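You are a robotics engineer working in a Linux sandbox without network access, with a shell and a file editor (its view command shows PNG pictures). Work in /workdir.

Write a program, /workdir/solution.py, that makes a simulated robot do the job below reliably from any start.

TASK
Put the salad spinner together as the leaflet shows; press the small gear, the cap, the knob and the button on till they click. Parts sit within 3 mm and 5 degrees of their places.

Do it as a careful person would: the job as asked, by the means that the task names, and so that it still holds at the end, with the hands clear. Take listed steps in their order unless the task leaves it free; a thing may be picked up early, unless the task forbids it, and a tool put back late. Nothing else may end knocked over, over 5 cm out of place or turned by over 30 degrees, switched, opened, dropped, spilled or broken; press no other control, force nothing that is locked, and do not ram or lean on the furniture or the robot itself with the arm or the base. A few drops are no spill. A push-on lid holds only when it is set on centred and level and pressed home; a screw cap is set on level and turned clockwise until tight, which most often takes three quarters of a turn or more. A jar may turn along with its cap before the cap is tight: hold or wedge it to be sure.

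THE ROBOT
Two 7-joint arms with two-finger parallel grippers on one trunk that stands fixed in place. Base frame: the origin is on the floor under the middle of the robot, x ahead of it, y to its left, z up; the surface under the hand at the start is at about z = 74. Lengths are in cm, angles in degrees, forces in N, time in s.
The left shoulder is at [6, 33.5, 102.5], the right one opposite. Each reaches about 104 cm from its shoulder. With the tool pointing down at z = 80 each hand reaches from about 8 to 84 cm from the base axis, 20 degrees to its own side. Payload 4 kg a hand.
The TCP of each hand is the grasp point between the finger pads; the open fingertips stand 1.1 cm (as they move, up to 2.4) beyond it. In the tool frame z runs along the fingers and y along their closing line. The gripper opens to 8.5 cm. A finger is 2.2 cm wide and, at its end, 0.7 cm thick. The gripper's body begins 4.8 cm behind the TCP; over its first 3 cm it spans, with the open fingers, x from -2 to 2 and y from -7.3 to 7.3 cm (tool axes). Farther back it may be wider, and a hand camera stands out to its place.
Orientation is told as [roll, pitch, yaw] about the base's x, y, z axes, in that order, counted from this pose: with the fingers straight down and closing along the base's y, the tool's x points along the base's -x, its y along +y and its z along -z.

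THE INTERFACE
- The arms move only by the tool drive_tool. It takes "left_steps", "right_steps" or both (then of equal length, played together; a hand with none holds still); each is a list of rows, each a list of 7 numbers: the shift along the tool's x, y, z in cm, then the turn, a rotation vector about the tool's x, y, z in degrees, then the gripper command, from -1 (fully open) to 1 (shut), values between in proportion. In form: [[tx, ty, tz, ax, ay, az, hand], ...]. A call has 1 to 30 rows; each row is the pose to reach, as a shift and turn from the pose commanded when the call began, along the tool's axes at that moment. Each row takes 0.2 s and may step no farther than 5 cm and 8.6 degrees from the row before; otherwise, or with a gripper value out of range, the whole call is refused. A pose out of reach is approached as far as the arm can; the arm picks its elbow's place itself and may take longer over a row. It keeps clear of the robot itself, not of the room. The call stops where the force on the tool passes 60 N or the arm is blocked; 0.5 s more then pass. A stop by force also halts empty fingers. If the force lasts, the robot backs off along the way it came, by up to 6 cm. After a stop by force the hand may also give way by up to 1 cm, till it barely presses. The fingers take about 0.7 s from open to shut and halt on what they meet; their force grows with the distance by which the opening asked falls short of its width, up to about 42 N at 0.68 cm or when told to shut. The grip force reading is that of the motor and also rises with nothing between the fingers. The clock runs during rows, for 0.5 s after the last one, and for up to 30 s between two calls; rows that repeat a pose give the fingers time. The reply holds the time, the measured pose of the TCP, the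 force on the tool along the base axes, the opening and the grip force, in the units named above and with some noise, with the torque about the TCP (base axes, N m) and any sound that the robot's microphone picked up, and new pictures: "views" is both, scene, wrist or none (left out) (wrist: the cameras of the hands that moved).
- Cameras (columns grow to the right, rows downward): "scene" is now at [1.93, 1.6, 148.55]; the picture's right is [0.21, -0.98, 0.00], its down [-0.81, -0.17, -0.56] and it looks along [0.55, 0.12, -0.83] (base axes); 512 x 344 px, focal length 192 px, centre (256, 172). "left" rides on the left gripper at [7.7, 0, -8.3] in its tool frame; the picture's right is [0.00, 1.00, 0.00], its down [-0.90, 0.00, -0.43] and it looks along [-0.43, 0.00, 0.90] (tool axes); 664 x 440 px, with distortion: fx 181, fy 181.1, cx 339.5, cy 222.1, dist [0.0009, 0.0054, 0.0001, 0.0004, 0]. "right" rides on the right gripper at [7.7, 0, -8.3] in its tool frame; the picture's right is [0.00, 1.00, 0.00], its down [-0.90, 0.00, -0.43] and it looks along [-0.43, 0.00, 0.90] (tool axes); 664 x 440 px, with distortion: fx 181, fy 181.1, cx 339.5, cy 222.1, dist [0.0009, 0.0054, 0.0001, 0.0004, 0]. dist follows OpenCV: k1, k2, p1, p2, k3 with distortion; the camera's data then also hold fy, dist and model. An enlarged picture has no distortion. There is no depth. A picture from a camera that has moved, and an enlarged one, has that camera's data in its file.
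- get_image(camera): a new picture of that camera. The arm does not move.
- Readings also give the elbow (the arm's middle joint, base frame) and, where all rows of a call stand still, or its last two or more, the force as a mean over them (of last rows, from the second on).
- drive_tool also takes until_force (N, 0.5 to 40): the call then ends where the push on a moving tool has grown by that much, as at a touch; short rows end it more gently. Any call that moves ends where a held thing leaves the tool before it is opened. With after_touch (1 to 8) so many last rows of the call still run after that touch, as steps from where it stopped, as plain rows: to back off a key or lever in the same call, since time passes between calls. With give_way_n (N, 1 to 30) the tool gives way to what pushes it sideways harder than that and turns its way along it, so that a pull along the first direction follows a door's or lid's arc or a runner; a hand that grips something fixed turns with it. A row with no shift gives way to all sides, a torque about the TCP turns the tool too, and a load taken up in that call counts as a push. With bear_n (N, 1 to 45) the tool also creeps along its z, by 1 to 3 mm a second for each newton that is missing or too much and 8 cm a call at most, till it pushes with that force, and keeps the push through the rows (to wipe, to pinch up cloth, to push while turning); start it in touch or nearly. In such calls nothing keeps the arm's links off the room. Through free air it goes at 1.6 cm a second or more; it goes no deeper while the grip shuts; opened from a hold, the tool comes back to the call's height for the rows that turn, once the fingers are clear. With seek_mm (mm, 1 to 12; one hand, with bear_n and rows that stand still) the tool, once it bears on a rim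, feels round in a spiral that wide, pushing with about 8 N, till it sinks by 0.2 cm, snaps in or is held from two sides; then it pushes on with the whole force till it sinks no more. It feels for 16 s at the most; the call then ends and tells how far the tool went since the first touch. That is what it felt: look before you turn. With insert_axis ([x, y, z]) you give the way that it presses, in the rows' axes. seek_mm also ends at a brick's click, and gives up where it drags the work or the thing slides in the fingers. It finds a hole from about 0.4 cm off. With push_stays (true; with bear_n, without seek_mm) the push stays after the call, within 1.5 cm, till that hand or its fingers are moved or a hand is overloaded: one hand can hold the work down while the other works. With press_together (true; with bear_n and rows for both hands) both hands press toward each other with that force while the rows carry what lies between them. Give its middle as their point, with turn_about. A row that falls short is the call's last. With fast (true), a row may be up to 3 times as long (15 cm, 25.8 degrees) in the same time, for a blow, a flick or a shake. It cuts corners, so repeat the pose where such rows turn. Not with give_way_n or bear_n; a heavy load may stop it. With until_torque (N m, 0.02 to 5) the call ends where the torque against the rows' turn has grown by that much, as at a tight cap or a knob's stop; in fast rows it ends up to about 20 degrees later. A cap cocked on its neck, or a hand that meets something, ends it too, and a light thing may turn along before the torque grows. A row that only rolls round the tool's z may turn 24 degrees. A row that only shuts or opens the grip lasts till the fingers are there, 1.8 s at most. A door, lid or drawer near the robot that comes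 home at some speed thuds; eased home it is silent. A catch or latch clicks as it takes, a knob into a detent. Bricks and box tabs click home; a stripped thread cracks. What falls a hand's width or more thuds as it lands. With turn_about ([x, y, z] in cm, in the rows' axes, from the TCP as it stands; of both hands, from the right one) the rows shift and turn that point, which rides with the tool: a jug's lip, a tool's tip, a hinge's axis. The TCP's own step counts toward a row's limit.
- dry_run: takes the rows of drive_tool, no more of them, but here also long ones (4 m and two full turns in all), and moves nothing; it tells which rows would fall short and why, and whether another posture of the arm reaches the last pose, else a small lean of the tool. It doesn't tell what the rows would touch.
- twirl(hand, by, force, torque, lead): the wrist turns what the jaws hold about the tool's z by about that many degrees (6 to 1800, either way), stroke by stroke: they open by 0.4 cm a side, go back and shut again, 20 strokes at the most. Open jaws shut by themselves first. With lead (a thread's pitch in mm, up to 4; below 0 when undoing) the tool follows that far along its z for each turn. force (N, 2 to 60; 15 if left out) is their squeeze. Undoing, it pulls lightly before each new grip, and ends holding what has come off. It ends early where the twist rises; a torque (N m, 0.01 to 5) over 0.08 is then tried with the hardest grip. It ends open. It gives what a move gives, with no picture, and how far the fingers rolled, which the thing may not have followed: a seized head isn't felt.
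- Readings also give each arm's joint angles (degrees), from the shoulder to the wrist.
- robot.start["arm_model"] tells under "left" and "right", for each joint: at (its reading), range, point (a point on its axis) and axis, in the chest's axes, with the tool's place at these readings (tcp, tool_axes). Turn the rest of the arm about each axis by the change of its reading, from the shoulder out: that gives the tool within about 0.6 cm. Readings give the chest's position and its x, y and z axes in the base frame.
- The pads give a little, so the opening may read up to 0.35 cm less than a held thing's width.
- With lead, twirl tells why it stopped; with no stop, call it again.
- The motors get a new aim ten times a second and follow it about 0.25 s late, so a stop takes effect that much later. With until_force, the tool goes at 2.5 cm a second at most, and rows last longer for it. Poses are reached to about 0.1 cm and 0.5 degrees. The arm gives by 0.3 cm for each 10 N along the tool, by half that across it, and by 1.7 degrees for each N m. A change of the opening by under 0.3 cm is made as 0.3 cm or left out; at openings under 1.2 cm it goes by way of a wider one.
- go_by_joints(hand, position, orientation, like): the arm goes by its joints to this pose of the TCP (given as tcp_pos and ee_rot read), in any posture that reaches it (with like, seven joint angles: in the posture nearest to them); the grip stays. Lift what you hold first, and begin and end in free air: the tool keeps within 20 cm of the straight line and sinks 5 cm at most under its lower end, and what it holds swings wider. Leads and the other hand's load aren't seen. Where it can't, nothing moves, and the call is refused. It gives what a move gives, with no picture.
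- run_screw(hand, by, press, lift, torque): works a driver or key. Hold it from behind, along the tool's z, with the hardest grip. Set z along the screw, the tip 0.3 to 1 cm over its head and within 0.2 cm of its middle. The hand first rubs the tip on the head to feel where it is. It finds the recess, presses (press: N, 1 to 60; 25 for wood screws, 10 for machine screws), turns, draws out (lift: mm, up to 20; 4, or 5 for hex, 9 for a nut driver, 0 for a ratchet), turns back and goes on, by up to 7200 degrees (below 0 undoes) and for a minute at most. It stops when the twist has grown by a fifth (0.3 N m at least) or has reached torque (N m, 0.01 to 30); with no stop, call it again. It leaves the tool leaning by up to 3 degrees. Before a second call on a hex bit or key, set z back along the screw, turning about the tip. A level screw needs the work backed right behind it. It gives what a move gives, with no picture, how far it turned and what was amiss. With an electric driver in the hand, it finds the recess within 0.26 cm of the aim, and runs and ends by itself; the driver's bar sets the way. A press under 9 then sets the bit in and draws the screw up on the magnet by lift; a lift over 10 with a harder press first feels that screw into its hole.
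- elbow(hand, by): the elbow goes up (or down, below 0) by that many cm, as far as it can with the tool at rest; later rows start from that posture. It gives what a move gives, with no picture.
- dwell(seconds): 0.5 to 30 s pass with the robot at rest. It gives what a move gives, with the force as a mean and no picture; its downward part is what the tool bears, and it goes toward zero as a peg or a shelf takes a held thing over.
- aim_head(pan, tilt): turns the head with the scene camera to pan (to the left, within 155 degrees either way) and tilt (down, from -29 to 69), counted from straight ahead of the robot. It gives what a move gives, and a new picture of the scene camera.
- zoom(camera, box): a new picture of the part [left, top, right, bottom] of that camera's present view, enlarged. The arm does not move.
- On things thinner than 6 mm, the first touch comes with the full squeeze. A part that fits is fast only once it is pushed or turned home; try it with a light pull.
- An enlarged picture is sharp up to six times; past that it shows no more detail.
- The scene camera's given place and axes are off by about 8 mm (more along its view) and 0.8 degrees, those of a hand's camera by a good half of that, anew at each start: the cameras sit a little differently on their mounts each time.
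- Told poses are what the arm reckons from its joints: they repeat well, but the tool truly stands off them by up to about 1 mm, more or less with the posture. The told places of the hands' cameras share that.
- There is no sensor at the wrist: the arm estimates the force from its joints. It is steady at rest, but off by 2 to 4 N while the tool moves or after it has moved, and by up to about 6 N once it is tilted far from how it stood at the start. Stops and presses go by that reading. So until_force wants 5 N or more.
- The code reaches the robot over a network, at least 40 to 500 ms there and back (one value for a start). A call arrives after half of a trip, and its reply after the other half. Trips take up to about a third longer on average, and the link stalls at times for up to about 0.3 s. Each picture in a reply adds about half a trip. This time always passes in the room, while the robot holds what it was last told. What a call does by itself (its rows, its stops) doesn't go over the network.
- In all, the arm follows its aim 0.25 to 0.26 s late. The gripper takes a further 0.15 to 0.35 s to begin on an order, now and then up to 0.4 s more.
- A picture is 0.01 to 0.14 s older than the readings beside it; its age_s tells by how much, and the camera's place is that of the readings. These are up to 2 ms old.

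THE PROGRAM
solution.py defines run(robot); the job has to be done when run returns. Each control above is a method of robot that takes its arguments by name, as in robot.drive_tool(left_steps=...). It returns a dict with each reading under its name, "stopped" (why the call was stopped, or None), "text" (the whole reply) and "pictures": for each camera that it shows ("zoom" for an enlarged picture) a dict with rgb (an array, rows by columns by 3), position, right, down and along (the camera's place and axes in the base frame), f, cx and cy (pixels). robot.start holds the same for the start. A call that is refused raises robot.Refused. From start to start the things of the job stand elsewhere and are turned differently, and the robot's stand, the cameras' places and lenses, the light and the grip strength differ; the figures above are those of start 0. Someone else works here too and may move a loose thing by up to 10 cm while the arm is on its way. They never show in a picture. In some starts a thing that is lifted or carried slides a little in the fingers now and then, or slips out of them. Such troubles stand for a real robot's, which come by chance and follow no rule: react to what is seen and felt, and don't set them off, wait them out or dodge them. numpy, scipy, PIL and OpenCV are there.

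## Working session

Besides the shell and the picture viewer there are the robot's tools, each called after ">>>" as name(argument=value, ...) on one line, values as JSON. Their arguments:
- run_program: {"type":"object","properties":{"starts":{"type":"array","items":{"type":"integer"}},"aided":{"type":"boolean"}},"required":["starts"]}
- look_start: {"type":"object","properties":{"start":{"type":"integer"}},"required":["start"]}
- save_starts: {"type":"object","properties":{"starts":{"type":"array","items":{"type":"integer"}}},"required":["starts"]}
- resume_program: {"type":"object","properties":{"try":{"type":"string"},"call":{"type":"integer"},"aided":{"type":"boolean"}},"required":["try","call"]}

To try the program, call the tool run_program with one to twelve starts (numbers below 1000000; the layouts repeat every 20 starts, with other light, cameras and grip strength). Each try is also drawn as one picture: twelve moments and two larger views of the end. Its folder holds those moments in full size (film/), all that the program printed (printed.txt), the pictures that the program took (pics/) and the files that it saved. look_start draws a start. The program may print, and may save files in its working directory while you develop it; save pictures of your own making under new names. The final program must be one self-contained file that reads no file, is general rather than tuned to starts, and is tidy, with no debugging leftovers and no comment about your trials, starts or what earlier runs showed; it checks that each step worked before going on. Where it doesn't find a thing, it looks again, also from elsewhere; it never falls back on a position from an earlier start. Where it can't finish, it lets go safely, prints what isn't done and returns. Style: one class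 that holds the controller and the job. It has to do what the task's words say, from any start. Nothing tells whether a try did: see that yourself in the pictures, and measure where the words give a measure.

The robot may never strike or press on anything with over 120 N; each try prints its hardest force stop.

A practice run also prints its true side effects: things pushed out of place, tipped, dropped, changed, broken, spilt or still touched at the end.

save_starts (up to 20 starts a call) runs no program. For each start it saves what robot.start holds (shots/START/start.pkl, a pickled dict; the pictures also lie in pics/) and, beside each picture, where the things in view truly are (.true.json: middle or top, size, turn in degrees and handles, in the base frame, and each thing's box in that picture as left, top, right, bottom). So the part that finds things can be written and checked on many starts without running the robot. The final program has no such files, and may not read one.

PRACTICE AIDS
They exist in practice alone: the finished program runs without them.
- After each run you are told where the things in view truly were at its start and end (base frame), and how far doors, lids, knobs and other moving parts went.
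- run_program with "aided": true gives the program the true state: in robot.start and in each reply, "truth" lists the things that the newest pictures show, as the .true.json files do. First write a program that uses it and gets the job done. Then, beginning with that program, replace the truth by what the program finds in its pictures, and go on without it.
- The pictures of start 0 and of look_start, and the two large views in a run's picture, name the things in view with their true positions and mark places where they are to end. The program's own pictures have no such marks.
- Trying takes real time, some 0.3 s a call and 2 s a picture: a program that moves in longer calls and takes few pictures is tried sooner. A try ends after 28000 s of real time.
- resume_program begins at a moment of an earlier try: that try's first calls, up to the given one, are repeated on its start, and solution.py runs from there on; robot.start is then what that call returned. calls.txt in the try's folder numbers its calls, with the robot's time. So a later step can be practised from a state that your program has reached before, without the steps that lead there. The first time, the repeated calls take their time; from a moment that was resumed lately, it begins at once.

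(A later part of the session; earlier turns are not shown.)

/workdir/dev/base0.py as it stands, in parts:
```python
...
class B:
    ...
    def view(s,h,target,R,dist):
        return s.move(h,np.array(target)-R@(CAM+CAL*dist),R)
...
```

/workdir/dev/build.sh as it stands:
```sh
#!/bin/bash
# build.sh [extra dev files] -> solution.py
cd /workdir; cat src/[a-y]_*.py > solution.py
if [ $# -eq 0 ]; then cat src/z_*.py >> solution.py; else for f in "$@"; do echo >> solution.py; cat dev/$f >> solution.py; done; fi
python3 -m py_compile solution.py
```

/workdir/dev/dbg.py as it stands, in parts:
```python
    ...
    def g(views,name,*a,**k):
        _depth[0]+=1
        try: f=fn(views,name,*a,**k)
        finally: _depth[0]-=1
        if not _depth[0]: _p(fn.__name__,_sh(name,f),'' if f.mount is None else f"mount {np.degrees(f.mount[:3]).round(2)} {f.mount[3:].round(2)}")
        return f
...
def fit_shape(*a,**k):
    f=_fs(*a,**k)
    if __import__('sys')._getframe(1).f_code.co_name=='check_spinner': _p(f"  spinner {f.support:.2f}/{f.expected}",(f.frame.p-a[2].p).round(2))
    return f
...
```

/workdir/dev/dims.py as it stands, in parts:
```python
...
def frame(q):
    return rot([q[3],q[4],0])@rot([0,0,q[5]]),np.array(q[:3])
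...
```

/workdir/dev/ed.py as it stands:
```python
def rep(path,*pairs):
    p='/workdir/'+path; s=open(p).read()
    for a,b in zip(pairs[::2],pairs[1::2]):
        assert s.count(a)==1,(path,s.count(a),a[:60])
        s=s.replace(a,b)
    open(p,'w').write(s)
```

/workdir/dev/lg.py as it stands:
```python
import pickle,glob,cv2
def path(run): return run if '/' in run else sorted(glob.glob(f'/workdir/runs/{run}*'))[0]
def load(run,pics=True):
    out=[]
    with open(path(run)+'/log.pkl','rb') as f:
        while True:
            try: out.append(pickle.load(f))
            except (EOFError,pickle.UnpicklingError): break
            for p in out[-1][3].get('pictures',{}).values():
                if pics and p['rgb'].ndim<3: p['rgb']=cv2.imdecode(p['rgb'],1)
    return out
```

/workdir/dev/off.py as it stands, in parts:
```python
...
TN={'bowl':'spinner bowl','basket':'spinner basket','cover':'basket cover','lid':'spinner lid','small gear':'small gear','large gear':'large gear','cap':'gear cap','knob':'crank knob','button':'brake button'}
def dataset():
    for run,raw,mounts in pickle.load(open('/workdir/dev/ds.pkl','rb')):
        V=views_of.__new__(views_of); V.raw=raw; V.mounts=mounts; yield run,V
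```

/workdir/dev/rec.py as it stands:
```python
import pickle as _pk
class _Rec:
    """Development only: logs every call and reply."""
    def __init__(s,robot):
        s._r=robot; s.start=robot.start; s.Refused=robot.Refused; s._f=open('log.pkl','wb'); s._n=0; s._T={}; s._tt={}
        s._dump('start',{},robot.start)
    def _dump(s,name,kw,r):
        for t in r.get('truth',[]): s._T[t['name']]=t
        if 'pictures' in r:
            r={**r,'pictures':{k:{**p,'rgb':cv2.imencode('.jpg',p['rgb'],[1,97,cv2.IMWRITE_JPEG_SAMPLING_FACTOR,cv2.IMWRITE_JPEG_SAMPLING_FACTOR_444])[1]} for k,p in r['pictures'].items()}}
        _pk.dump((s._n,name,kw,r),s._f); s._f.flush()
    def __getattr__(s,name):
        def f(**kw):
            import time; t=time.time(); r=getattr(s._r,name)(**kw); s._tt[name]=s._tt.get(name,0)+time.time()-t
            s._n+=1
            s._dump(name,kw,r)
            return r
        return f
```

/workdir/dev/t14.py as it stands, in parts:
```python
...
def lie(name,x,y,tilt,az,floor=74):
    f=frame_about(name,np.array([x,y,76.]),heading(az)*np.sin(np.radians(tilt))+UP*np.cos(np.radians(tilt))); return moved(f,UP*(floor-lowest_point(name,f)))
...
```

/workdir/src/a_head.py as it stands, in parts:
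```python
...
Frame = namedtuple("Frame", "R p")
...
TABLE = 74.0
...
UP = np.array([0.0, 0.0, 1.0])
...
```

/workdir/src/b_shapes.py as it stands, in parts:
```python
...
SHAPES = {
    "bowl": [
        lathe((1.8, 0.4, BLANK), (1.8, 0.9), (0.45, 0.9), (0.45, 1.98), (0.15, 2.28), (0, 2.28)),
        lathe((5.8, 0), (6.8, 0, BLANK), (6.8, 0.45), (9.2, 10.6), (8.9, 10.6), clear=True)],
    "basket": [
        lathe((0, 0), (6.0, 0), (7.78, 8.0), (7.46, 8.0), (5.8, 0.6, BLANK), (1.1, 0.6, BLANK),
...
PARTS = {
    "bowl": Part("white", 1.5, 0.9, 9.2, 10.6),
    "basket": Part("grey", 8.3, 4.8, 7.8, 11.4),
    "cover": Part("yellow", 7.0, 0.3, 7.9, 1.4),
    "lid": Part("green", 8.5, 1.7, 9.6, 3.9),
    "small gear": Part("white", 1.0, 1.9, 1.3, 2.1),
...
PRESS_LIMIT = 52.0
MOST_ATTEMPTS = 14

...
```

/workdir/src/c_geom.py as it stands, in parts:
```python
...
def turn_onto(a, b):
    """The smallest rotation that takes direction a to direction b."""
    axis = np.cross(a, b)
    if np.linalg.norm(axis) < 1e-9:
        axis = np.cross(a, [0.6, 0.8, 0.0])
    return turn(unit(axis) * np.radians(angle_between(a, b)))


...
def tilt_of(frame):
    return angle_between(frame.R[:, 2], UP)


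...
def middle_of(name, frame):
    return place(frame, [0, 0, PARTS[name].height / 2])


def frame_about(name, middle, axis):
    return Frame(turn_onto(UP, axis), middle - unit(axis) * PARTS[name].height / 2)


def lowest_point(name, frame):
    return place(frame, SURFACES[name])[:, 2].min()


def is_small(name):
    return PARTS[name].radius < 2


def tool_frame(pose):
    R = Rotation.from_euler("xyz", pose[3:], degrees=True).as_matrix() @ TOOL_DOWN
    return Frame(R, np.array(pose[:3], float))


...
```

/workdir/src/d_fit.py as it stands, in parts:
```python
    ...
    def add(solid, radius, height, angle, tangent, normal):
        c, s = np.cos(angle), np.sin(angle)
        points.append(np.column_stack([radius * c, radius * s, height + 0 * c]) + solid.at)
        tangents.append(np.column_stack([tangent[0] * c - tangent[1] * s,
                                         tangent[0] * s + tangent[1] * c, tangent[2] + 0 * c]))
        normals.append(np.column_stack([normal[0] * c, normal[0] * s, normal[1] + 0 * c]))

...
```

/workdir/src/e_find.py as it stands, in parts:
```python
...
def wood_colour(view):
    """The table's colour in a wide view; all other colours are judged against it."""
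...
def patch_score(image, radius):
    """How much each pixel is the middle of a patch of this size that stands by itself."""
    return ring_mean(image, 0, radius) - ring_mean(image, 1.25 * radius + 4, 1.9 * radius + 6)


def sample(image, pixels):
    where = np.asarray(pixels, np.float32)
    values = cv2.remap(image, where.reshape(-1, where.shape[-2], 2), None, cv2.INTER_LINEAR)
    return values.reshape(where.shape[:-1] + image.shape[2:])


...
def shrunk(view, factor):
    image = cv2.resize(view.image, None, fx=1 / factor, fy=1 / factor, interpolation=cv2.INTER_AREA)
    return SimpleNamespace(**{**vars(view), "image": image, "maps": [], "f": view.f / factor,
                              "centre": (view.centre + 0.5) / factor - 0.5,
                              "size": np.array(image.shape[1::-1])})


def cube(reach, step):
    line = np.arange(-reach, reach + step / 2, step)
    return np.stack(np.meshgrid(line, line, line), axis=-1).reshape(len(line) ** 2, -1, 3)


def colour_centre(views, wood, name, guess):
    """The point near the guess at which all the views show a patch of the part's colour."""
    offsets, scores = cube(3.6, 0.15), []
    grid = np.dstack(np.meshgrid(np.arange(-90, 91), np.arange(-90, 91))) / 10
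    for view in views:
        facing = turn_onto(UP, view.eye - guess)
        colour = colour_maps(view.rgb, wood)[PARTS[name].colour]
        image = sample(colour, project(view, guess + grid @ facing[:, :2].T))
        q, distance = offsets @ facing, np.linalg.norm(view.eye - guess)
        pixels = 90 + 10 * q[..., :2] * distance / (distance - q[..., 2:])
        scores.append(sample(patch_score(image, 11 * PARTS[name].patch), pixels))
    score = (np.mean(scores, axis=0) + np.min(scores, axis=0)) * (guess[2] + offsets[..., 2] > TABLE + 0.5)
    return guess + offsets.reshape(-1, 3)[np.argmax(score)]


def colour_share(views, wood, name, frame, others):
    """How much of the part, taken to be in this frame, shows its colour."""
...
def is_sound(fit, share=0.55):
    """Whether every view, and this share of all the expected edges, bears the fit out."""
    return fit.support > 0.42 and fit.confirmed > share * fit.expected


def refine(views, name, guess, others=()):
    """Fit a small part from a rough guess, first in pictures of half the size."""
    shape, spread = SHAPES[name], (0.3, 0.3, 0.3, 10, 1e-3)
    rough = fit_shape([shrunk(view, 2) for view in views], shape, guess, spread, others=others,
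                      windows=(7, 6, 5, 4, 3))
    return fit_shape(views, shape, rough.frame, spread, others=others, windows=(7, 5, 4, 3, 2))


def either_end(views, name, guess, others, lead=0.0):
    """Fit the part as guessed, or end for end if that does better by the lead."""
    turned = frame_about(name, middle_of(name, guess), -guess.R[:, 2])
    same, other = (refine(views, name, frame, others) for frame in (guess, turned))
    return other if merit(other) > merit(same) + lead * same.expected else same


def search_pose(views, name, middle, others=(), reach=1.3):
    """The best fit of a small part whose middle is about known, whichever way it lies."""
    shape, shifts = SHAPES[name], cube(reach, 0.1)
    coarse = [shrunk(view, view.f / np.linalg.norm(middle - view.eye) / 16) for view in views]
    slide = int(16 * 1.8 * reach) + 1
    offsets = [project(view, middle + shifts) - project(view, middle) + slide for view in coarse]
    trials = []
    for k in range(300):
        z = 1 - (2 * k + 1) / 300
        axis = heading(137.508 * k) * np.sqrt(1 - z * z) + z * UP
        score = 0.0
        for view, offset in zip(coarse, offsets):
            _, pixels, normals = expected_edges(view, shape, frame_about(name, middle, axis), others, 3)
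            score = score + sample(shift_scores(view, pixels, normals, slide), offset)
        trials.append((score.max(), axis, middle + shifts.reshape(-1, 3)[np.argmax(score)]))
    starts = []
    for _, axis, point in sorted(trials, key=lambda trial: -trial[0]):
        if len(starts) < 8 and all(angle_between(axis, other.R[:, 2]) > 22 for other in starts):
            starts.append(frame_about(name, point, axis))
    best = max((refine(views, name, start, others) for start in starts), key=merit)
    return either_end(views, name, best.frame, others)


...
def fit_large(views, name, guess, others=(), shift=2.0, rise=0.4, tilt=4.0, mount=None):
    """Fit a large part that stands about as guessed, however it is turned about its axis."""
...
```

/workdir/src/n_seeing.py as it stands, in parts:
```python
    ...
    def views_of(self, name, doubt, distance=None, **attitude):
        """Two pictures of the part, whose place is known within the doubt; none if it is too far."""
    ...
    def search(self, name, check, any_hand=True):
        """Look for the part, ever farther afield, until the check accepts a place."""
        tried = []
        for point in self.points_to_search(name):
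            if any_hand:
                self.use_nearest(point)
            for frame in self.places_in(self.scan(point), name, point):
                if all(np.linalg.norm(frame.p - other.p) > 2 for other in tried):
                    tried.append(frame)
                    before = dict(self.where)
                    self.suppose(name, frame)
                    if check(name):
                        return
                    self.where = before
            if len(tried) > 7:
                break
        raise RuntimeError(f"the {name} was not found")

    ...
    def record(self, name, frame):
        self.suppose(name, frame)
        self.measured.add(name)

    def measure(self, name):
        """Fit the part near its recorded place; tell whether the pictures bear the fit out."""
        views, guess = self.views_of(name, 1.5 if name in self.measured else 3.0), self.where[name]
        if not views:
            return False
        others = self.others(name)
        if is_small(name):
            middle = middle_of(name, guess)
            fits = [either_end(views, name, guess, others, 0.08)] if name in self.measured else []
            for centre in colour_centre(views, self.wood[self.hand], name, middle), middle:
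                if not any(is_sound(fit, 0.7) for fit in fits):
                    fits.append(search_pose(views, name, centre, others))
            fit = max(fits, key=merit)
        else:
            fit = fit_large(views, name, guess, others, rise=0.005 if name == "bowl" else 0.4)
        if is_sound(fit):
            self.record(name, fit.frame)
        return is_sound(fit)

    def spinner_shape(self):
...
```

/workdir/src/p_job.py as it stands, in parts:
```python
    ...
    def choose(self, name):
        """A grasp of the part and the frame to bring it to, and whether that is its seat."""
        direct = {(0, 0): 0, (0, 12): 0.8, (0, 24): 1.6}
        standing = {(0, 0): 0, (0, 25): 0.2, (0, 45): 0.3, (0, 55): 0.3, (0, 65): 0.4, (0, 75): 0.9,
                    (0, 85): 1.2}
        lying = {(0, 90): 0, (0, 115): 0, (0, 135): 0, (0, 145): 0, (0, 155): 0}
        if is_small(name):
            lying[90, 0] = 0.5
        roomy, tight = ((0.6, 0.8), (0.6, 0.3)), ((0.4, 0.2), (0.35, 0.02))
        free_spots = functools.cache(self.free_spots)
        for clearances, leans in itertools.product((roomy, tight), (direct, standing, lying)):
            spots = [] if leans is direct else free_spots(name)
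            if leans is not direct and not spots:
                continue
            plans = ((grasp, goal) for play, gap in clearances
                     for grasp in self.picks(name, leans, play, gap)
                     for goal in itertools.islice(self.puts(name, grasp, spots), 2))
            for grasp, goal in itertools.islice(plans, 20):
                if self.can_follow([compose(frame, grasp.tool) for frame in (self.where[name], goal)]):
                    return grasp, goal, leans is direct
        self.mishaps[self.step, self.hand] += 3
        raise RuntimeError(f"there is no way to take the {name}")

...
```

```bash
cd /workdir; cat > /tmp/e1.py <<'EOF'
import sys; sys.path.insert(0,'/workdir/dev')
from ed import rep
rep('src/b_shapes.py','MOST_ATTEMPTS = 14','MOST_ATTEMPTS = 24\nMOST_MISHAPS = 14')
rep('src/c_geom.py','''def tool_frame(pose):''','''def size_of(name):
    """The scale on which a part is searched for: 1 for the small parts."""
    return max(PARTS[name].radius / 2.2, 1)


def tool_frame(pose):''')
rep('src/e_find.py',
'''    offsets, scores = cube(3.6, 0.15), []
    grid = np.dstack(np.meshgrid(np.arange(-90, 91), np.arange(-90, 91))) / 10
''','''    scale = max(PARTS[name].radius / 3, 1)
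    offsets, scores = scale * cube(3.6, 0.15), []
    grid = np.dstack(np.meshgrid(np.arange(-90, 91), np.arange(-90, 91))) * scale / 10
''',
'''        pixels = 90 + 10 * q[..., :2] * distance / (distance - q[..., 2:])
        scores.append(sample(patch_score(image, 11 * PARTS[name].patch), pixels))
''','''        pixels = 90 + 10 / scale * q[..., :2] * distance / (distance - q[..., 2:])
        scores.append(sample(patch_score(image, 11 / scale * PARTS[name].patch), pixels))
''',
'''    """Fit a small part from a rough guess, first in pictures of half the size."""
    shape, spread = SHAPES[name], (0.3, 0.3, 0.3, 10, 1e-3)
    rough = fit_shape([shrunk(view, 2) for view in views], shape, guess, spread, others=others,
                      windows=(7, 6, 5, 4, 3))
    return fit_shape(views, shape, rough.frame, spread, others=others, windows=(7, 5, 4, 3, 2))
''','''    """Fit the part's main body from a rough guess, first in smaller pictures."""
    shape, spread = SHAPES[name][:1], (*[0.3 * size_of(name)] * 3, 10, 1e-3)
    for factor in (2,) if is_small(name) else (4, 2):
        guess = fit_shape([shrunk(view, factor) for view in views], shape, guess, spread,
                          others=others, windows=(7, 6, 5, 4, 3)).frame
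    return fit_shape(views, shape, guess, spread, others=others, windows=(7, 5, 4, 3, 2))
''',
'''def search_pose(views, name, middle, others=(), reach=1.3):
    """The best fit of a small part whose middle is about known, whichever way it lies."""
    shape, shifts = SHAPES[name], cube(reach, 0.1)
    coarse = [shrunk(view, view.f / np.linalg.norm(middle - view.eye) / 16) for view in views]
    slide = int(16 * 1.8 * reach) + 1
''','''def search_pose(views, name, middle, others=()):
    """The best fit of a part whose middle is about known, whichever way it lies."""
    shape, size, slide = SHAPES[name][:1], size_of(name), 38
    shifts = size * cube(1.3, 0.1)
    coarse = [shrunk(view, size * view.f / np.linalg.norm(middle - view.eye) / 16) for view in views]
''')
rep('src/n_seeing.py',
'''        others = self.others(name)
        if is_small(name):
            middle = middle_of(name, guess)
            fits = [either_end(views, name, guess, others, 0.08)] if name in self.measured else []
            for centre in colour_centre(views, self.wood[self.hand], name, middle), middle:
                if not any(is_sound(fit, 0.7) for fit in fits):
                    fits.append(search_pose(views, name, centre, others))
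            fit = max(fits, key=merit)
        else:
            fit = fit_large(views, name, guess, others, rise=0.005 if name == "bowl" else 0.4)
        if is_sound(fit):
            self.record(name, fit.frame)
        return is_sound(fit)
''','''        others, wood, found = self.others(name), self.wood[self.hand], []
        for fit in self.fits_of(name, views):
            if is_sound(fit) and (name == "bowl" or colour_share(views, wood, name, fit.frame, others) > 0.25):
                found.append(fit)
                if is_sound(fit, 0.7):
                    break
        if found:
            self.record(name, max(found, key=merit).frame)
        return bool(found)

    def fits_of(self, name, views):
        """Fits of the part to the views: as it is thought to stand, then however it may lie."""
        guess, others = self.where[name], self.others(name)
        if not is_small(name):
            yield fit_large(views, name, guess, others, rise=0.005 if name == "bowl" else 0.4)
        elif name in self.measured:
            yield either_end(views, name, guess, others, 0.08)
        if name != "bowl" and name not in self.built:
            middle = middle_of(name, guess)
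            for centre in colour_centre(views, self.wood[self.hand], name, middle), middle:
                fit = search_pose(views, name, centre, others)
                yield fit if is_small(name) else fit_large(views, name, fit.frame, others, 0.2)
''',
'''        views, guess = self.views_of(name, 1.5 if name in self.measured else 3.0), self.where[name]
''','''        views = self.views_of(name, 1.5 if name in self.measured else 3.0)
''',
'''        raise RuntimeError(f"the {name} was not found")''','''        self.mishaps[self.step, self.hand] += 3
        raise RuntimeError(f"the {name} was not found")''')
EOF
python3 /tmp/e1.py && dev/build.sh rec.py dbg.py && cat dev/t20.py && cat dev/t14.py && ls tries 2>/dev/null | tail -20; ls
```

```text
exec(open('off.py').read())
import re,lg,collections
S=collections.defaultdict(list)
for run in sorted(glob.glob('/workdir/runs/01[56]_*')):
    V=views_of(run); ns=list(V); tr=open(run+'/trace.txt').read(); wood={}
    for m in re.finditer(r'^(\d+) (.) scan',tr,re.M): wood.setdefault(m[2],wood_colour(V[int(m[1])])) if m[2] not in wood else 0
    for m in re.finditer(r'^(\d+) (.) (?:fit_large|search_pose|either_end) (.*?) \[(.*?)\] t(\S+) y\S+ sup (\S+) (\d+)/(\d+) .*err \[(.*?)\]',tr,re.M):
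        n=int(m[1]); name=m[3]; err=np.fromstring(m[9],sep=' '); p=np.fromstring(m[4],sep=' ')
        if float(m[6])<.42 or int(m[7])<.55*int(m[8]) or name=='bowl' or 'mount' in m[0] or m[2] not in wood: continue
        i=ns.index(n); vs=[V[ns[i-1]],V[n]]; mid=np.array(vs[1].truth[TN[name]]['centre'])+err
        if np.linalg.norm(mid-p)<.3: continue
        f=frame_about(name,mid,mid-p); good=np.linalg.norm(err)<1
        if name in('basket','lid','cover','large gear') and p[2]>74.9+(name=='large gear'): continue
        S[name,good].append(round(colour_share(vs,wood[m[2]],name,f,[]),2))
for k,v in S.items(): print(k,len(v),sorted(v)[:6] if k[1] else sorted(v),np.median(v))
import glob,time
exec(''.join(open(f).read() for f in sorted(glob.glob('/workdir/src/[a-y]_*.py'))))
class F(SpinnerJob):
    def __init__(s,hand,where,built,spots):
        s.hand=hand; s.where=where; s.built=built; s.held=None; s.leaflet=np.zeros((0,3)); s.floor={}; s.attempt=0; s.mishaps=Counter(); s.sp=spots; s.measured=set(where); s.lens={h:SimpleNamespace(eye=np.array([7.7,0,-8.3]),axes=np.array([[0,1,0],[-.9,0,-.43],[-.43,0,.9]]),f=181,centre=np.array([339.5,222]),size=np.array([664.,440])) for h in SIDE}
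    def opening(s): return 3.0
    def can_follow(s,t): return True
    def free_spots(s,n): return [np.array([*p,74.]) for p in s.sp]
def lie(name,x,y,tilt,az,floor=74):
    f=frame_about(name,np.array([x,y,76.]),heading(az)*np.sin(np.radians(tilt))+UP*np.cos(np.radians(tilt))); return moved(f,UP*(floor-lowest_point(name,f)))
def stack(x,y,yaw):
    W={'bowl':upright(x,y,74),'basket':upright(x,y,75),'cover':upright(x,y,83.05),'lid':upright(x,y,83.8,yaw)}
    W['large gear']=upright(*place(W['lid'],[5,0,1.1]),yaw-60); return W
if __name__=='__main__':
  for name,tilt in (('cap',180),('button',180),('knob',180),('small gear',180),('small gear',99),('cap',90),('button',90),('knob',90)):
    for az in ((0,) if tilt==180 else (0,90,180,270)):
        W=stack(58,5,-100); W[name]=lie(name,38,-20,tilt,az); j=F('right',W,list(W)[:5],[(55,-20),(50,-14),(48,-28)]); out=[]; t=time.time()
        for i in range(4):
            try: g,goal,seat=j.choose(name)
            except RuntimeError: out.append('NONE'); break
            out.append(f"p{g.pitch} h{g.hold:.2f} sl{angle_between(compose(W[name],g.tool).R[:,2],-UP):.0f}>"+('seat' if seat else f't{tilt_of(goal):.0f}'))
            if seat: break
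            c=middle_of(name,goal); W[name]=lie(name,c[0],c[1],0 if tilt_of(goal)<45 else 99 if name=='small gear' else 90,azimuth(goal.R[:,2]))
        print(name,tilt,az,out,f'{time.time()-t:.0f}s')
__pycache__
dev
lay.py
pics
runs
shots
solution.py
src
start0
```

```bash
cd /workdir/dev; sed -i 's/s.attempt=0; s.mishaps/s.attempt=0; s.step=None; s.mishaps/' t14.py; cat off.py; cat > t21.py <<'EOF'
exec(open('off.py').read())
import re,time
for run in sorted(glob.glob('/workdir/runs/016_*'))[:3]:
    V=views_of(run); ns=list(V); tr=open(run+'/trace.txt').read(); wood={}; seen=set()
    for m in re.finditer(r'^(\d+) (.) scan',tr,re.M): wood.setdefault(m[2],wood_colour(V[int(m[1])])) if m[2] not in wood else 0
    for m in re.finditer(r'^(\d+) (.) (?:fit_large) (.*?) \[(.*?)\] t(\S+) y\S+ sup (\S+) (\d+)/(\d+) .*err \[(.*?)\](.*)',tr,re.M):
        n=int(m[1]); name=m[3]; p=np.fromstring(m[4],sep=' ')
        if name=='bowl' or 'mount' in m[10] or name in seen or m[2] not in wood: continue
        seen.add(name)
        i=ns.index(n); vs=[V[ns[i-1]],V[n]]; true=np.array(vs[1].truth[TN[name]]['centre'])
        t=time.time(); c=colour_centre(vs,wood[m[2]],name,true+[1.5,-1,0]); t1=time.time()
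        f=search_pose(vs,name,c,[]); t2=time.time(); g=fit_large(vs,name,f.frame,[],0.2); t3=time.time()
        print(run[-8:],name,'centre',(c-true).round(1),'pose',(middle_of(name,f.frame)-true).round(2),'t%.0f'%tilt_of(f.frame),'sup %.2f %.0f/%d'%(g.support,g.confirmed,g.expected),(middle_of(name,g.frame)-true).round(2),'col %.2f'%colour_share(vs,wood[m[2]],name,g.frame,[]),'%.1f %.1f %.1f'%(t1-t,t2-t1,t3-t2),flush=True)
EOF
timeout 550 python3 t21.py
```

```text
# offline helpers
import glob,sys,pickle
src=''.join(open(f).read() for f in sorted(glob.glob('/workdir/src/[a-l]_*.py')))
exec(compile(src,'core','exec'))
from lg import load
class views_of:
    """lazy: V[n] -> view"""
    def __init__(s,run,mounts=None):
        s.raw={}; s.mounts=mounts or {}; last=None; T={}
        import re,lg
        if mounts is None:
            try:
                for m in re.finditer(r'^\d+ (.) fit_large.* sup (\S+) .*mount \[(.*?)\] \[(.*?)\]',open(lg.path(run)+'/trace.txt').read(),re.M):
                    if float(m[2])>.45: s.mounts[{'l':'left','r':'right'}[m[1]]]=np.r_[np.radians(np.fromstring(m[3],sep=' ')),np.fromstring(m[4],sep=' ')]
            except FileNotFoundError: pass
        for n,name,kw,r in load(run,pics=False):
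            if 'left_tcp_pos' in r: last=r
            T={**T,**{t['name']:t for t in r.get('truth',[])}}
            if name=='zoom': s.raw[n]=(kw,r,last,T)
            if name=='aim_head': s.raw[n]=({'camera':'scene'},{'pictures':{'zoom':r['pictures']['scene']}},last,T)
    def __iter__(s): return iter(s.raw)
    def __getitem__(s,n):
        kw,r,last,T=s.raw[n]; h=kw['camera']; tool=op=None
        if h!='scene': tool=tool_frame(np.array([*last[h+'_tcp_pos'],*last[h+'_ee_rot']])); op=last[h+'_gripper_width']
        p=r['pictures']['zoom']; v=make_view({**p,'rgb':cv2.imdecode(p['rgb'],1)},s.mounts.get(h,np.zeros(6)),tool,op); v.hand=h; v.truth=T
        return v
def bgr(v): return v.rgb[...,::-1].astype(np.uint8)
def overlay(cam,shape,frame,others=(),im=None,gamma=1):
    if im is None: im=(255*(cam.rgb[...,::-1]/255)**gamma).astype(np.uint8).copy()
    _,px,n=expected_edges(cam,shape,frame,others); o,w=nearest_edges(cam,px,n,2.5)
    for (u,v),a,b in zip(px,o,w): cv2.circle(im,(int(round(u)),int(round(v))),1,(255,0,255) if abs(a)<1.2 and b>.4 else (255,255,0),-1)
    return im
def sheet(ims,path='/workdir/pics/m.png',cols=3,sc=1,labels=None,flip=True):
    ims=[cv2.resize(i[::-1,::-1] if flip else i,(int(664*sc),int(440*sc)),interpolation=cv2.INTER_AREA) for i in ims]
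    for i,l in zip(ims,labels or []): cv2.putText(i,str(l),(3,13),0,.45,(0,0,0),3); cv2.putText(i,str(l),(3,13),0,.45,(0,255,255),1)
    while len(ims)%cols: ims.append(0*ims[0])
    cv2.imwrite(path,np.vstack([np.hstack(ims[i:i+cols]) for i in range(0,len(ims),cols)]))
def show(f): 
    return f"p={f.frame.p.round(3)} tilt={tilt_of(f.frame):.2f} az={azimuth(f.frame.R[:,2]):.0f} yaw={azimuth(f.frame.R[:,0]):.1f} sup={f.support:.2f} {f.confirmed:.0f}/{f.expected} strain={f.strain:.3f}"+('' if f.mount is None else f" mount {np.degrees(f.mount[:3]).round(2)} {f.mount[3:].round(3)}")
TN={'bowl':'spinner bowl','basket':'spinner basket','cover':'basket cover','lid':'spinner lid','small gear':'small gear','large gear':'large gear','cap':'gear cap','knob':'crank knob','button':'brake button'}
def dataset():
    for run,raw,mounts in pickle.load(open('/workdir/dev/ds.pkl','rb')):
        V=views_of.__new__(views_of); V.raw=raw; V.mounts=mounts; yield run,V
start103 basket centre [-0.8  0.2  2.3] pose [-0.47 -0.53  2.36] t155 sup 0.32 100/304 [-0.49 -0.51  2.39] col 0.83 0.0 1.8 0.3
start103 cover centre [ 0.3 -0.2  0. ] pose [-0.01 -0.05  0.  ] t0 sup 0.94 303/318 [-0.01 -0.05  0.  ] col 0.58 0.0 1.1 0.3
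start103 lid centre [-0.4  0.9 -1. ] pose [ 0.05  0.14 -0.89] t179 sup 0.83 294/342 [ 0.04  0.12 -0.74] col 1.00 0.0 1.5 0.6
start103 large gear centre [-0.1  0.2 -0.8] pose [0.01 0.13 0.03] t0 sup 0.84 163/188 [0.01 0.13 0.04] col 0.96 0.0 0.9 0.5
start105 basket centre [-0.5  0.2  3.1] pose [-0.96  4.38  3.89] t57 sup 0.23 195/453 [-1.02  4.45  3.79] col 0.61 0.0 1.8 0.3
start105 cover centre [ 0.3 -0.2  0. ] pose [-0.01 -0.18  0.02] t0 sup 0.97 306/315 [-0.01 -0.18  0.02] col 0.59 0.0 1.1 0.3
start105 lid centre [-0.4 -0.  -1. ] pose [0.13 0.06 0.05] t0 sup 0.86 713/823 [0.13 0.06 0.05] col 0.99 0.0 1.5 0.7
start105 large gear centre [ 0.1  0.2 -0.8] pose [0.08 0.09 0.07] t0 sup 0.75 156/202 [0.08 0.09 0.07] col 0.95 0.0 0.8 0.5
start109 basket centre [-0.1 -0.2  3.5] pose [0.14 0.14 3.51] t46 sup 0.33 115/340 [0.14 0.13 3.51] col 0.82 0.0 1.7 0.2
start109 cover centre [ 0.3 -0.2  0. ] pose [ 0.01  0.08 -0.03] t0 sup 0.96 323/335 [ 0.01  0.08 -0.03] col 0.84 0.0 1.1 0.2
start109 lid centre [-0.9  0.4 -1. ] pose [ 0.02 -0.09  0.05] t0 sup 0.83 732/858 [ 0.02 -0.09  0.05] col 1.00 0.0 1.6 0.7
start109 large gear centre [-0.1 -0.2 -0.6] pose [ 0.04 -0.15  0.06] t0 sup 0.87 161/182 [ 0.04 -0.15  0.06] col 0.95 0.0 0.9 0.5
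```

```bash
cd /workdir; cat > /tmp/e1.py <<'EOF'
import sys; sys.path.insert(0,'/workdir/dev')
from ed import rep
rep('src/e_find.py','''    turned = frame_about(name, middle_of(name, guess), -guess.R[:, 2])
    same, other = (refine(views, name, frame, others) for frame in (guess, turned))
''','''    same, other = (refine(views, name, frame, others) for frame in (guess, end_for_end(name, guess)))
''')
rep('src/c_geom.py','''def lowest_point(name, frame):''','''def end_for_end(name, frame):
    """The frame of the part turned over about the middle of its main body."""
    heights = SHAPES[name][0].corners[:, 1]
    pivot, axis = (heights.min() + heights.max()) / 2, frame.R[:, 2]
    return Frame(turn_onto(UP, -axis), frame.p + 2 * pivot * axis)


def lowest_point(name, frame):''')
rep('src/n_seeing.py','''                yield fit if is_small(name) else fit_large(views, name, fit.frame, others, 0.2)
''','''                ends = fit.frame, end_for_end(name, fit.frame)
                yield fit if is_small(name) else max(
                    (fit_large(views, name, frame, others, 0.5) for frame in ends), key=merit)
''')
EOF
python3 /tmp/e1.py; cd dev; sed -i 's/g=fit_large(vs,name,f.frame,\[\],0.2)/g=max((fit_large(vs,name,q,[],0.5) for q in (f.frame,end_for_end(name,f.frame))),key=merit)/; s/t%.0f.%tilt_of(f.frame)/t%.0f'"'"'%tilt_of(g.frame)/; s/\[:3\]:$/[:8]:/; s/name==.bowl. or/name in("bowl","basket") or/' t21.py; timeout 550 python3 t21.py
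```

```text
start103 cover centre [ 0.3 -0.2  0. ] pose [-0.01 -0.05  0.  ] t0 sup 0.94 303/318 [-0.01 -0.05  0.  ] col 0.58 0.0 1.1 0.3
start103 lid centre [-0.4  0.9 -1. ] pose [0.04 0.12 0.05] t0 sup 0.84 746/876 [0.04 0.12 0.05] col 0.99 0.1 1.6 1.2
start103 large gear centre [-0.1  0.2 -0.8] pose [0.01 0.13 0.03] t0 sup 0.84 163/188 [0.01 0.13 0.04] col 0.96 0.0 0.9 0.7
start105 cover centre [ 0.3 -0.2  0. ] pose [-0.01 -0.18  0.02] t0 sup 0.97 306/315 [-0.01 -0.18  0.02] col 0.59 0.0 1.1 0.3
start105 lid centre [-0.4 -0.  -1. ] pose [0.13 0.06 0.05] t0 sup 0.86 713/823 [0.13 0.06 0.05] col 0.99 0.0 1.6 1.2
start105 large gear centre [ 0.1  0.2 -0.8] pose [0.08 0.09 0.07] t0 sup 0.75 157/202 [0.08 0.09 0.07] col 0.95 0.0 0.9 0.7
start109 cover centre [ 0.3 -0.2  0. ] pose [ 0.01  0.08 -0.03] t0 sup 0.96 323/335 [ 0.01  0.08 -0.03] col 0.84 0.0 1.2 0.3
start109 lid centre [-0.9  0.4 -1. ] pose [ 0.02 -0.09  0.05] t0 sup 0.83 732/858 [ 0.02 -0.09  0.05] col 1.00 0.0 1.7 1.2
start109 large gear centre [-0.1 -0.2 -0.6] pose [ 0.04 -0.15  0.06] t0 sup 0.87 161/182 [ 0.04 -0.15  0.06] col 0.95 0.0 0.9 0.8
start112 cover centre [-0.1 -0.2  0. ] pose [0.09 0.03 0.03] t0 sup 0.96 305/315 [0.09 0.03 0.03] col 0.93 0.0 1.2 0.3
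start112 lid centre [-0.4  0.4 -1. ] pose [ 0.33 -0.04 -1.53] t175 sup 0.54 173/321 [ 0.33 -0.04 -1.52] col 0.99 0.0 1.6 1.2
start112 large gear centre [-0.1 -0.  -0.8] pose [ 0.1  -0.06  0.06] t0 sup 0.83 160/191 [ 0.1  -0.06  0.06] col 0.95 0.0 0.9 0.7
start114 cover centre [-0.9 -0.2  0. ] pose [-0.03  0.01  0.01] t0 sup 0.96 315/327 [-0.03  0.01  0.01] col 0.68 0.0 1.1 0.3
start114 lid centre [-0.9  0.4 -1. ] pose [ 0.1  -0.41 -1.14] t0 sup 0.84 726/859 [-0.02 -0.12  0.05] col 1.00 0.0 1.6 1.2
start114 large gear centre [-0.1 -0.  -0.8] pose [ 0.04 -0.11  0.08] t0 sup 0.87 160/183 [ 0.04 -0.11  0.08] col 0.96 0.0 0.9 0.7
start116 cover centre [-0.9 -0.6  0. ] pose [ 0.02 -0.1  -0.11] t0 sup 0.96 316/326 [ 0.02 -0.1  -0.11] col 0.79 0.0 1.1 0.3
start116 lid centre [-0.9 -0.5 -1. ] pose [ 0.07 -0.06 -0.12] t0 sup 0.88 777/873 [ 0.07 -0.06 -0.12] col 1.00 0.0 1.6 1.2
start116 large gear centre [-0.1 -0.  -1. ] pose [ 0.02 -0.09 -0.13] t0 sup 0.86 163/188 [ 0.02 -0.09 -0.12] col 0.95 0.0 0.9 0.7
start117 cover centre [-0.5 -0.6  0. ] pose [-0.11 -0.11  0.  ] t0 sup 0.92 301/322 [-0.11 -0.11  0.  ] col 0.96 0.0 1.2 0.3
start117 lid centre [-1.4  0.4 -1. ] pose [-0.12 -0.14 -0.03] t0 sup 0.78 698/865 [-0.12 -0.14 -0.03] col 0.99 0.0 1.7 1.2
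start117 large gear centre [-0.1 -0.  -1. ] pose [-0.11 -0.07  0.01] t0 sup 0.78 152/192 [-0.11 -0.07  0.02] col 0.95 0.0 0.9 0.7
start119 cover centre [-0.9 -0.2  0. ] pose [-0.01  0.08  0.01] t0 sup 0.96 291/301 [-0.01  0.08  0.01] col 0.82 0.0 1.2 0.3
start119 lid centre [-0.9  0.9 -1. ] pose [-0.08 -0.1  -1.6 ] t175 sup 0.52 168/318 [-0.08 -0.1  -1.59] col 0.99 0.0 1.8 1.3
start119 large gear centre [-0.1  0.2 -0.8] pose [ 0.08  0.08 -0.  ] t0 sup 0.77 157/194 [0.08 0.08 0.  ] col 0.96 0.0 1.0 0.8
```

```bash
cd /workdir; cat > /tmp/e1.py <<'EOF'
import sys; sys.path.insert(0,'/workdir/dev')
from ed import rep
rep('src/n_seeing.py','''        others, wood, found = self.others(name), self.wood[self.hand], []
        for fit in self.fits_of(name, views):
            if is_sound(fit) and (name == "bowl" or colour_share(views, wood, name, fit.frame, others) > 0.25):
                found.append(fit)
''','''        found = []
        for fit in self.fits_of(name, views):
            if is_sound(fit) and self.could_be(name, fit.frame, views):
                found.append(fit)
''','''    def fits_of(self, name, views):''','''    def could_be(self, name, frame, views):
        """Whether the part in this frame is above the table and has its colour in the views."""
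        return lowest_point(name, frame) > TABLE - 0.6 and (name == "bowl" or 0.25 < colour_share(
            views, self.wood[self.hand], name, frame, self.others(name)))

    def fits_of(self, name, views):''')
EOF
python3 /tmp/e1.py; dev/build.sh rec.py dbg.py; grep -n "self.wood\[" src/*.py; cat dev/tr.sh
```

```text
src/n_seeing.py:110:        wood, known = self.wood[self.hand], self.standing(name)
src/n_seeing.py:204:            views, self.wood[self.hand], name, frame, self.others(name)))
src/n_seeing.py:215:            for centre in colour_centre(views, self.wood[self.hand], name, middle), middle:
src/p_job.py:19:        plan = plan_view([self.scan(part + [*8 * inward, 0])], self.wood[self.hand])
#!/bin/bash
# tr.sh run-prefix [grep pattern]
for d in /workdir/runs/$1*; do echo "== $(basename $d)"; grep -E "${2:-.}" $d/trace.txt | cut -c1-${W:-210}; done
```

>>> run_program(starts=[103,115,118,100], aided=true)

```text
start 103: the program ran to its end; ended at 885 s after 470 calls; force stops 0; side effects: none; picture: runs/017_start103/film.png
truly, at the start (base frame, cm): spinner bowl middle [57.7, -5.3, 79.3], turned -86.0 degrees; spinner basket middle [44.0, 20.3, 79.7], turned 36.0 degrees; basket cover middle [65.7, 17.6, 74.7], turned -91.0 degrees; spinner lid middle [62.7, -29.9, 75.9], turned -92.0 degrees; large gear middle [43.9, -37.8, 75.8], turned -84.0 degrees; small gear middle [37.4, -30.0, 75.7], turned 108.0 degrees; gear cap middle [37.1, -40.9, 75.1], turned -140.0 degrees; crank knob middle [48.6, -26.6, 75.7], turned -2.0 degrees; brake button middle [42.8, -28.0, 75.8], turned -107.0 degrees; prep board middle [43.1, -30.8, 74.3], turned -84.0 degrees; spinner leaflet middle [86.0, -5.6, 87.3], turned -91.0 degrees
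truly, at the end (base frame, cm): spinner bowl middle [57.8, -5.3, 79.3], turned -86.0 degrees; spinner basket middle [57.8, -5.2, 80.7], turned -16.0 degrees; basket cover middle [57.9, -5.2, 83.8], turned -159.0 degrees; spinner lid middle [57.7, -5.2, 85.8], turned 59.0 degrees; large gear middle [60.3, -1.0, 86.1], turned -1.0 degrees; small gear middle [57.8, -5.2, 86.0], turned 166.0 degrees; gear cap middle [60.3, -0.9, 87.6], turned 5.0 degrees; crank knob middle [62.9, -1.0, 87.5], turned 112.0 degrees; brake button middle [54.9, -10.0, 86.1], turned -67.0 degrees; prep board middle [43.1, -30.8, 74.3], turned -84.0 degrees; checked tea towel middle [76.7, 48.5, 76.4], its own corners [[80.4, 43.5, 74.1], [64.6, 50.3, 74.1], [69.2, 41.8, 74.1], [95.3, 55.0, 74.1]], 17% lying open
Trying again: a move was stopped: stopped in row 16 (right hand): the held thing left the tool; the commanded pose is now the measured one
The salad spinner is assembled.

start 115: the program ran to its end; ended at 948 s after 490 calls; force stops 0; side effects: none; picture: runs/017_start115/film.png
truly, at the start (base frame, cm): spinner bowl middle [55.9, 7.5, 79.3], turned 16.0 degrees; spinner basket middle [46.4, 30.4, 79.7], turned 91.0 degrees; basket cover middle [65.6, 35.8, 74.7], turned -174.0 degrees; spinner lid middle [64.2, -20.2, 75.9], turned -90.0 degrees; large gear middle [48.1, -26.7, 75.8], turned -62.0 degrees; small gear middle [49.0, -11.8, 75.7], turned 156.0 degrees; gear cap middle [38.6, -24.5, 75.4], turned 159.0 degrees; crank knob middle [48.7, -17.7, 75.7], turned 30.0 degrees; brake button middle [43.0, -17.8, 75.8], turned 50.0 degrees; prep board middle [44.5, -21.5, 74.3], turned -90.0 degrees
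truly, at the end (base frame, cm): spinner bowl middle [56.0, 7.5, 79.3], turned 16.0 degrees; spinner basket middle [56.1, 7.6, 80.7], turned 31.0 degrees; basket cover middle [56.1, 7.5, 83.8], turned 114.0 degrees; spinner lid middle [56.1, 7.5, 85.8], turned 99.0 degrees; large gear middle [55.2, 12.5, 86.1], turned 41.0 degrees; small gear middle [56.1, 7.6, 86.0], turned -150.0 degrees; gear cap middle [55.3, 12.5, 87.6], turned 172.0 degrees; crank knob middle [57.2, 14.3, 87.5], turned -84.0 degrees; brake button middle [56.9, 2.1, 86.1], turned 35.0 degrees; checked tea towel middle [76.7, 58.5, 76.4], its own corners [[80.3, 53.5, 74.1], [64.6, 60.3, 74.1], [69.2, 51.8, 74.1], [95.3, 65.0, 74.1]], 17% lying open
Trying again: a move was stopped: stopped in row 1 (left hand): the held thing left the tool; the commanded pose is now the measured one
The salad spinner is assembled.

start 118: the program ran to its end; ended at 1236 s after 546 calls; force stops 0; side effects: none; picture: runs/017_start118/film.png
truly, at the start (base frame, cm): spinner bowl middle [53.9, 13.8, 79.3], turned -2.0 degrees; spinner basket middle [37.1, 39.8, 79.7], turned 151.0 degrees; basket cover middle [61.5, 35.6, 74.7], turned -18.0 degrees; spinner lid middle [60.7, -11.7, 75.9], turned -87.0 degrees; large gear middle [40.1, -23.9, 75.8], turned -88.0 degrees; small gear middle [37.5, -15.3, 75.7], turned -88.0 degrees; gear cap middle [32.9, -13.4, 75.2], turned -178.0 degrees; crank knob middle [41.3, -32.2, 75.0], turned -99.0 degrees; brake button middle [37.0, -7.5, 75.8], turned 31.0 degrees; prep board middle [39.9, -16.9, 74.3], turned -88.0 degrees; spinner leaflet middle [82.5, 10.0, 87.3], turned -90.0 degrees
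truly, at the end (base frame, cm): spinner bowl middle [54.0, 13.7, 79.3], turned -2.0 degrees; spinner basket middle [54.0, 13.7, 80.7], turned 83.0 degrees; basket cover middle [54.0, 13.7, 83.8], turned -79.0 degrees; spinner lid middle [54.1, 13.7, 85.8], turned -45.0 degrees; large gear middle [57.7, 10.2, 86.1], turned -105.0 degrees; small gear middle [54.0, 13.7, 86.0], turned -95.0 degrees; gear cap middle [57.6, 10.2, 87.6], turned -115.0 degrees; crank knob middle [57.0, 7.6, 87.5], turned 53.0 degrees; brake button middle [50.2, 17.6, 86.1], turned 26.0 degrees; checked tea towel middle [71.7, 63.5, 76.4], its own corners [[75.4, 58.4, 74.1], [59.6, 65.2, 74.1], [64.3, 56.8, 74.1], [90.3, 69.9, 74.1]], 17% lying open
Trying again: the bowl was not found
Trying again: a move was stopped: stopped in row 7 (left hand): the held thing left the tool; the commanded pose is now the measured one
The salad spinner is assembled.

start 100: the program ran to its end; ended at 959 s after 489 calls; force stops 0; side effects: none; picture: runs/017_start100/film.png
truly, at the start (base frame, cm): spinner bowl middle [56.9, 6.9, 79.3], turned -91.0 degrees; spinner basket middle [45.2, 40.2, 79.7], turned 58.0 degrees; basket cover middle [65.5, 30.0, 74.7], turned 0.0 degrees; spinner lid middle [64.3, -14.0, 75.9], turned -90.0 degrees; large gear middle [46.5, -28.5, 75.8], turned -119.0 degrees; small gear middle [45.3, -6.9, 75.7], turned 121.0 degrees; gear cap middle [39.1, -8.4, 75.1], turned -161.0 degrees; crank knob middle [42.9, -14.3, 75.7], turned -33.0 degrees; brake button middle [37.3, -29.6, 75.1], turned 107.0 degrees; prep board middle [45.4, -18.3, 74.3], turned -95.0 degrees
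truly, at the end (base frame, cm): spinner bowl middle [57.1, 6.9, 79.3], turned -91.0 degrees; spinner basket middle [57.1, 7.0, 80.7], turned -15.0 degrees; basket cover middle [57.1, 7.0, 83.8], turned -57.0 degrees; spinner lid middle [57.1, 7.0, 85.8], turned 98.0 degrees; large gear middle [56.4, 11.9, 86.1], turned 41.0 degrees; small gear middle [57.1, 7.0, 86.0], turned 164.0 degrees; gear cap middle [56.4, 11.9, 87.6], turned 127.0 degrees; crank knob middle [58.4, 13.6, 87.5], turned 4.0 degrees; brake button middle [57.8, 1.5, 86.1], turned 170.0 degrees; checked tea towel middle [76.7, 63.5, 76.4], its own corners [[80.4, 58.4, 74.1], [64.6, 65.2, 74.1], [69.3, 56.8, 74.1], [95.3, 69.9, 74.1]], 17% lying open
Trying again: the lid does not sit well in the fingers
The salad spinner is assembled.
```

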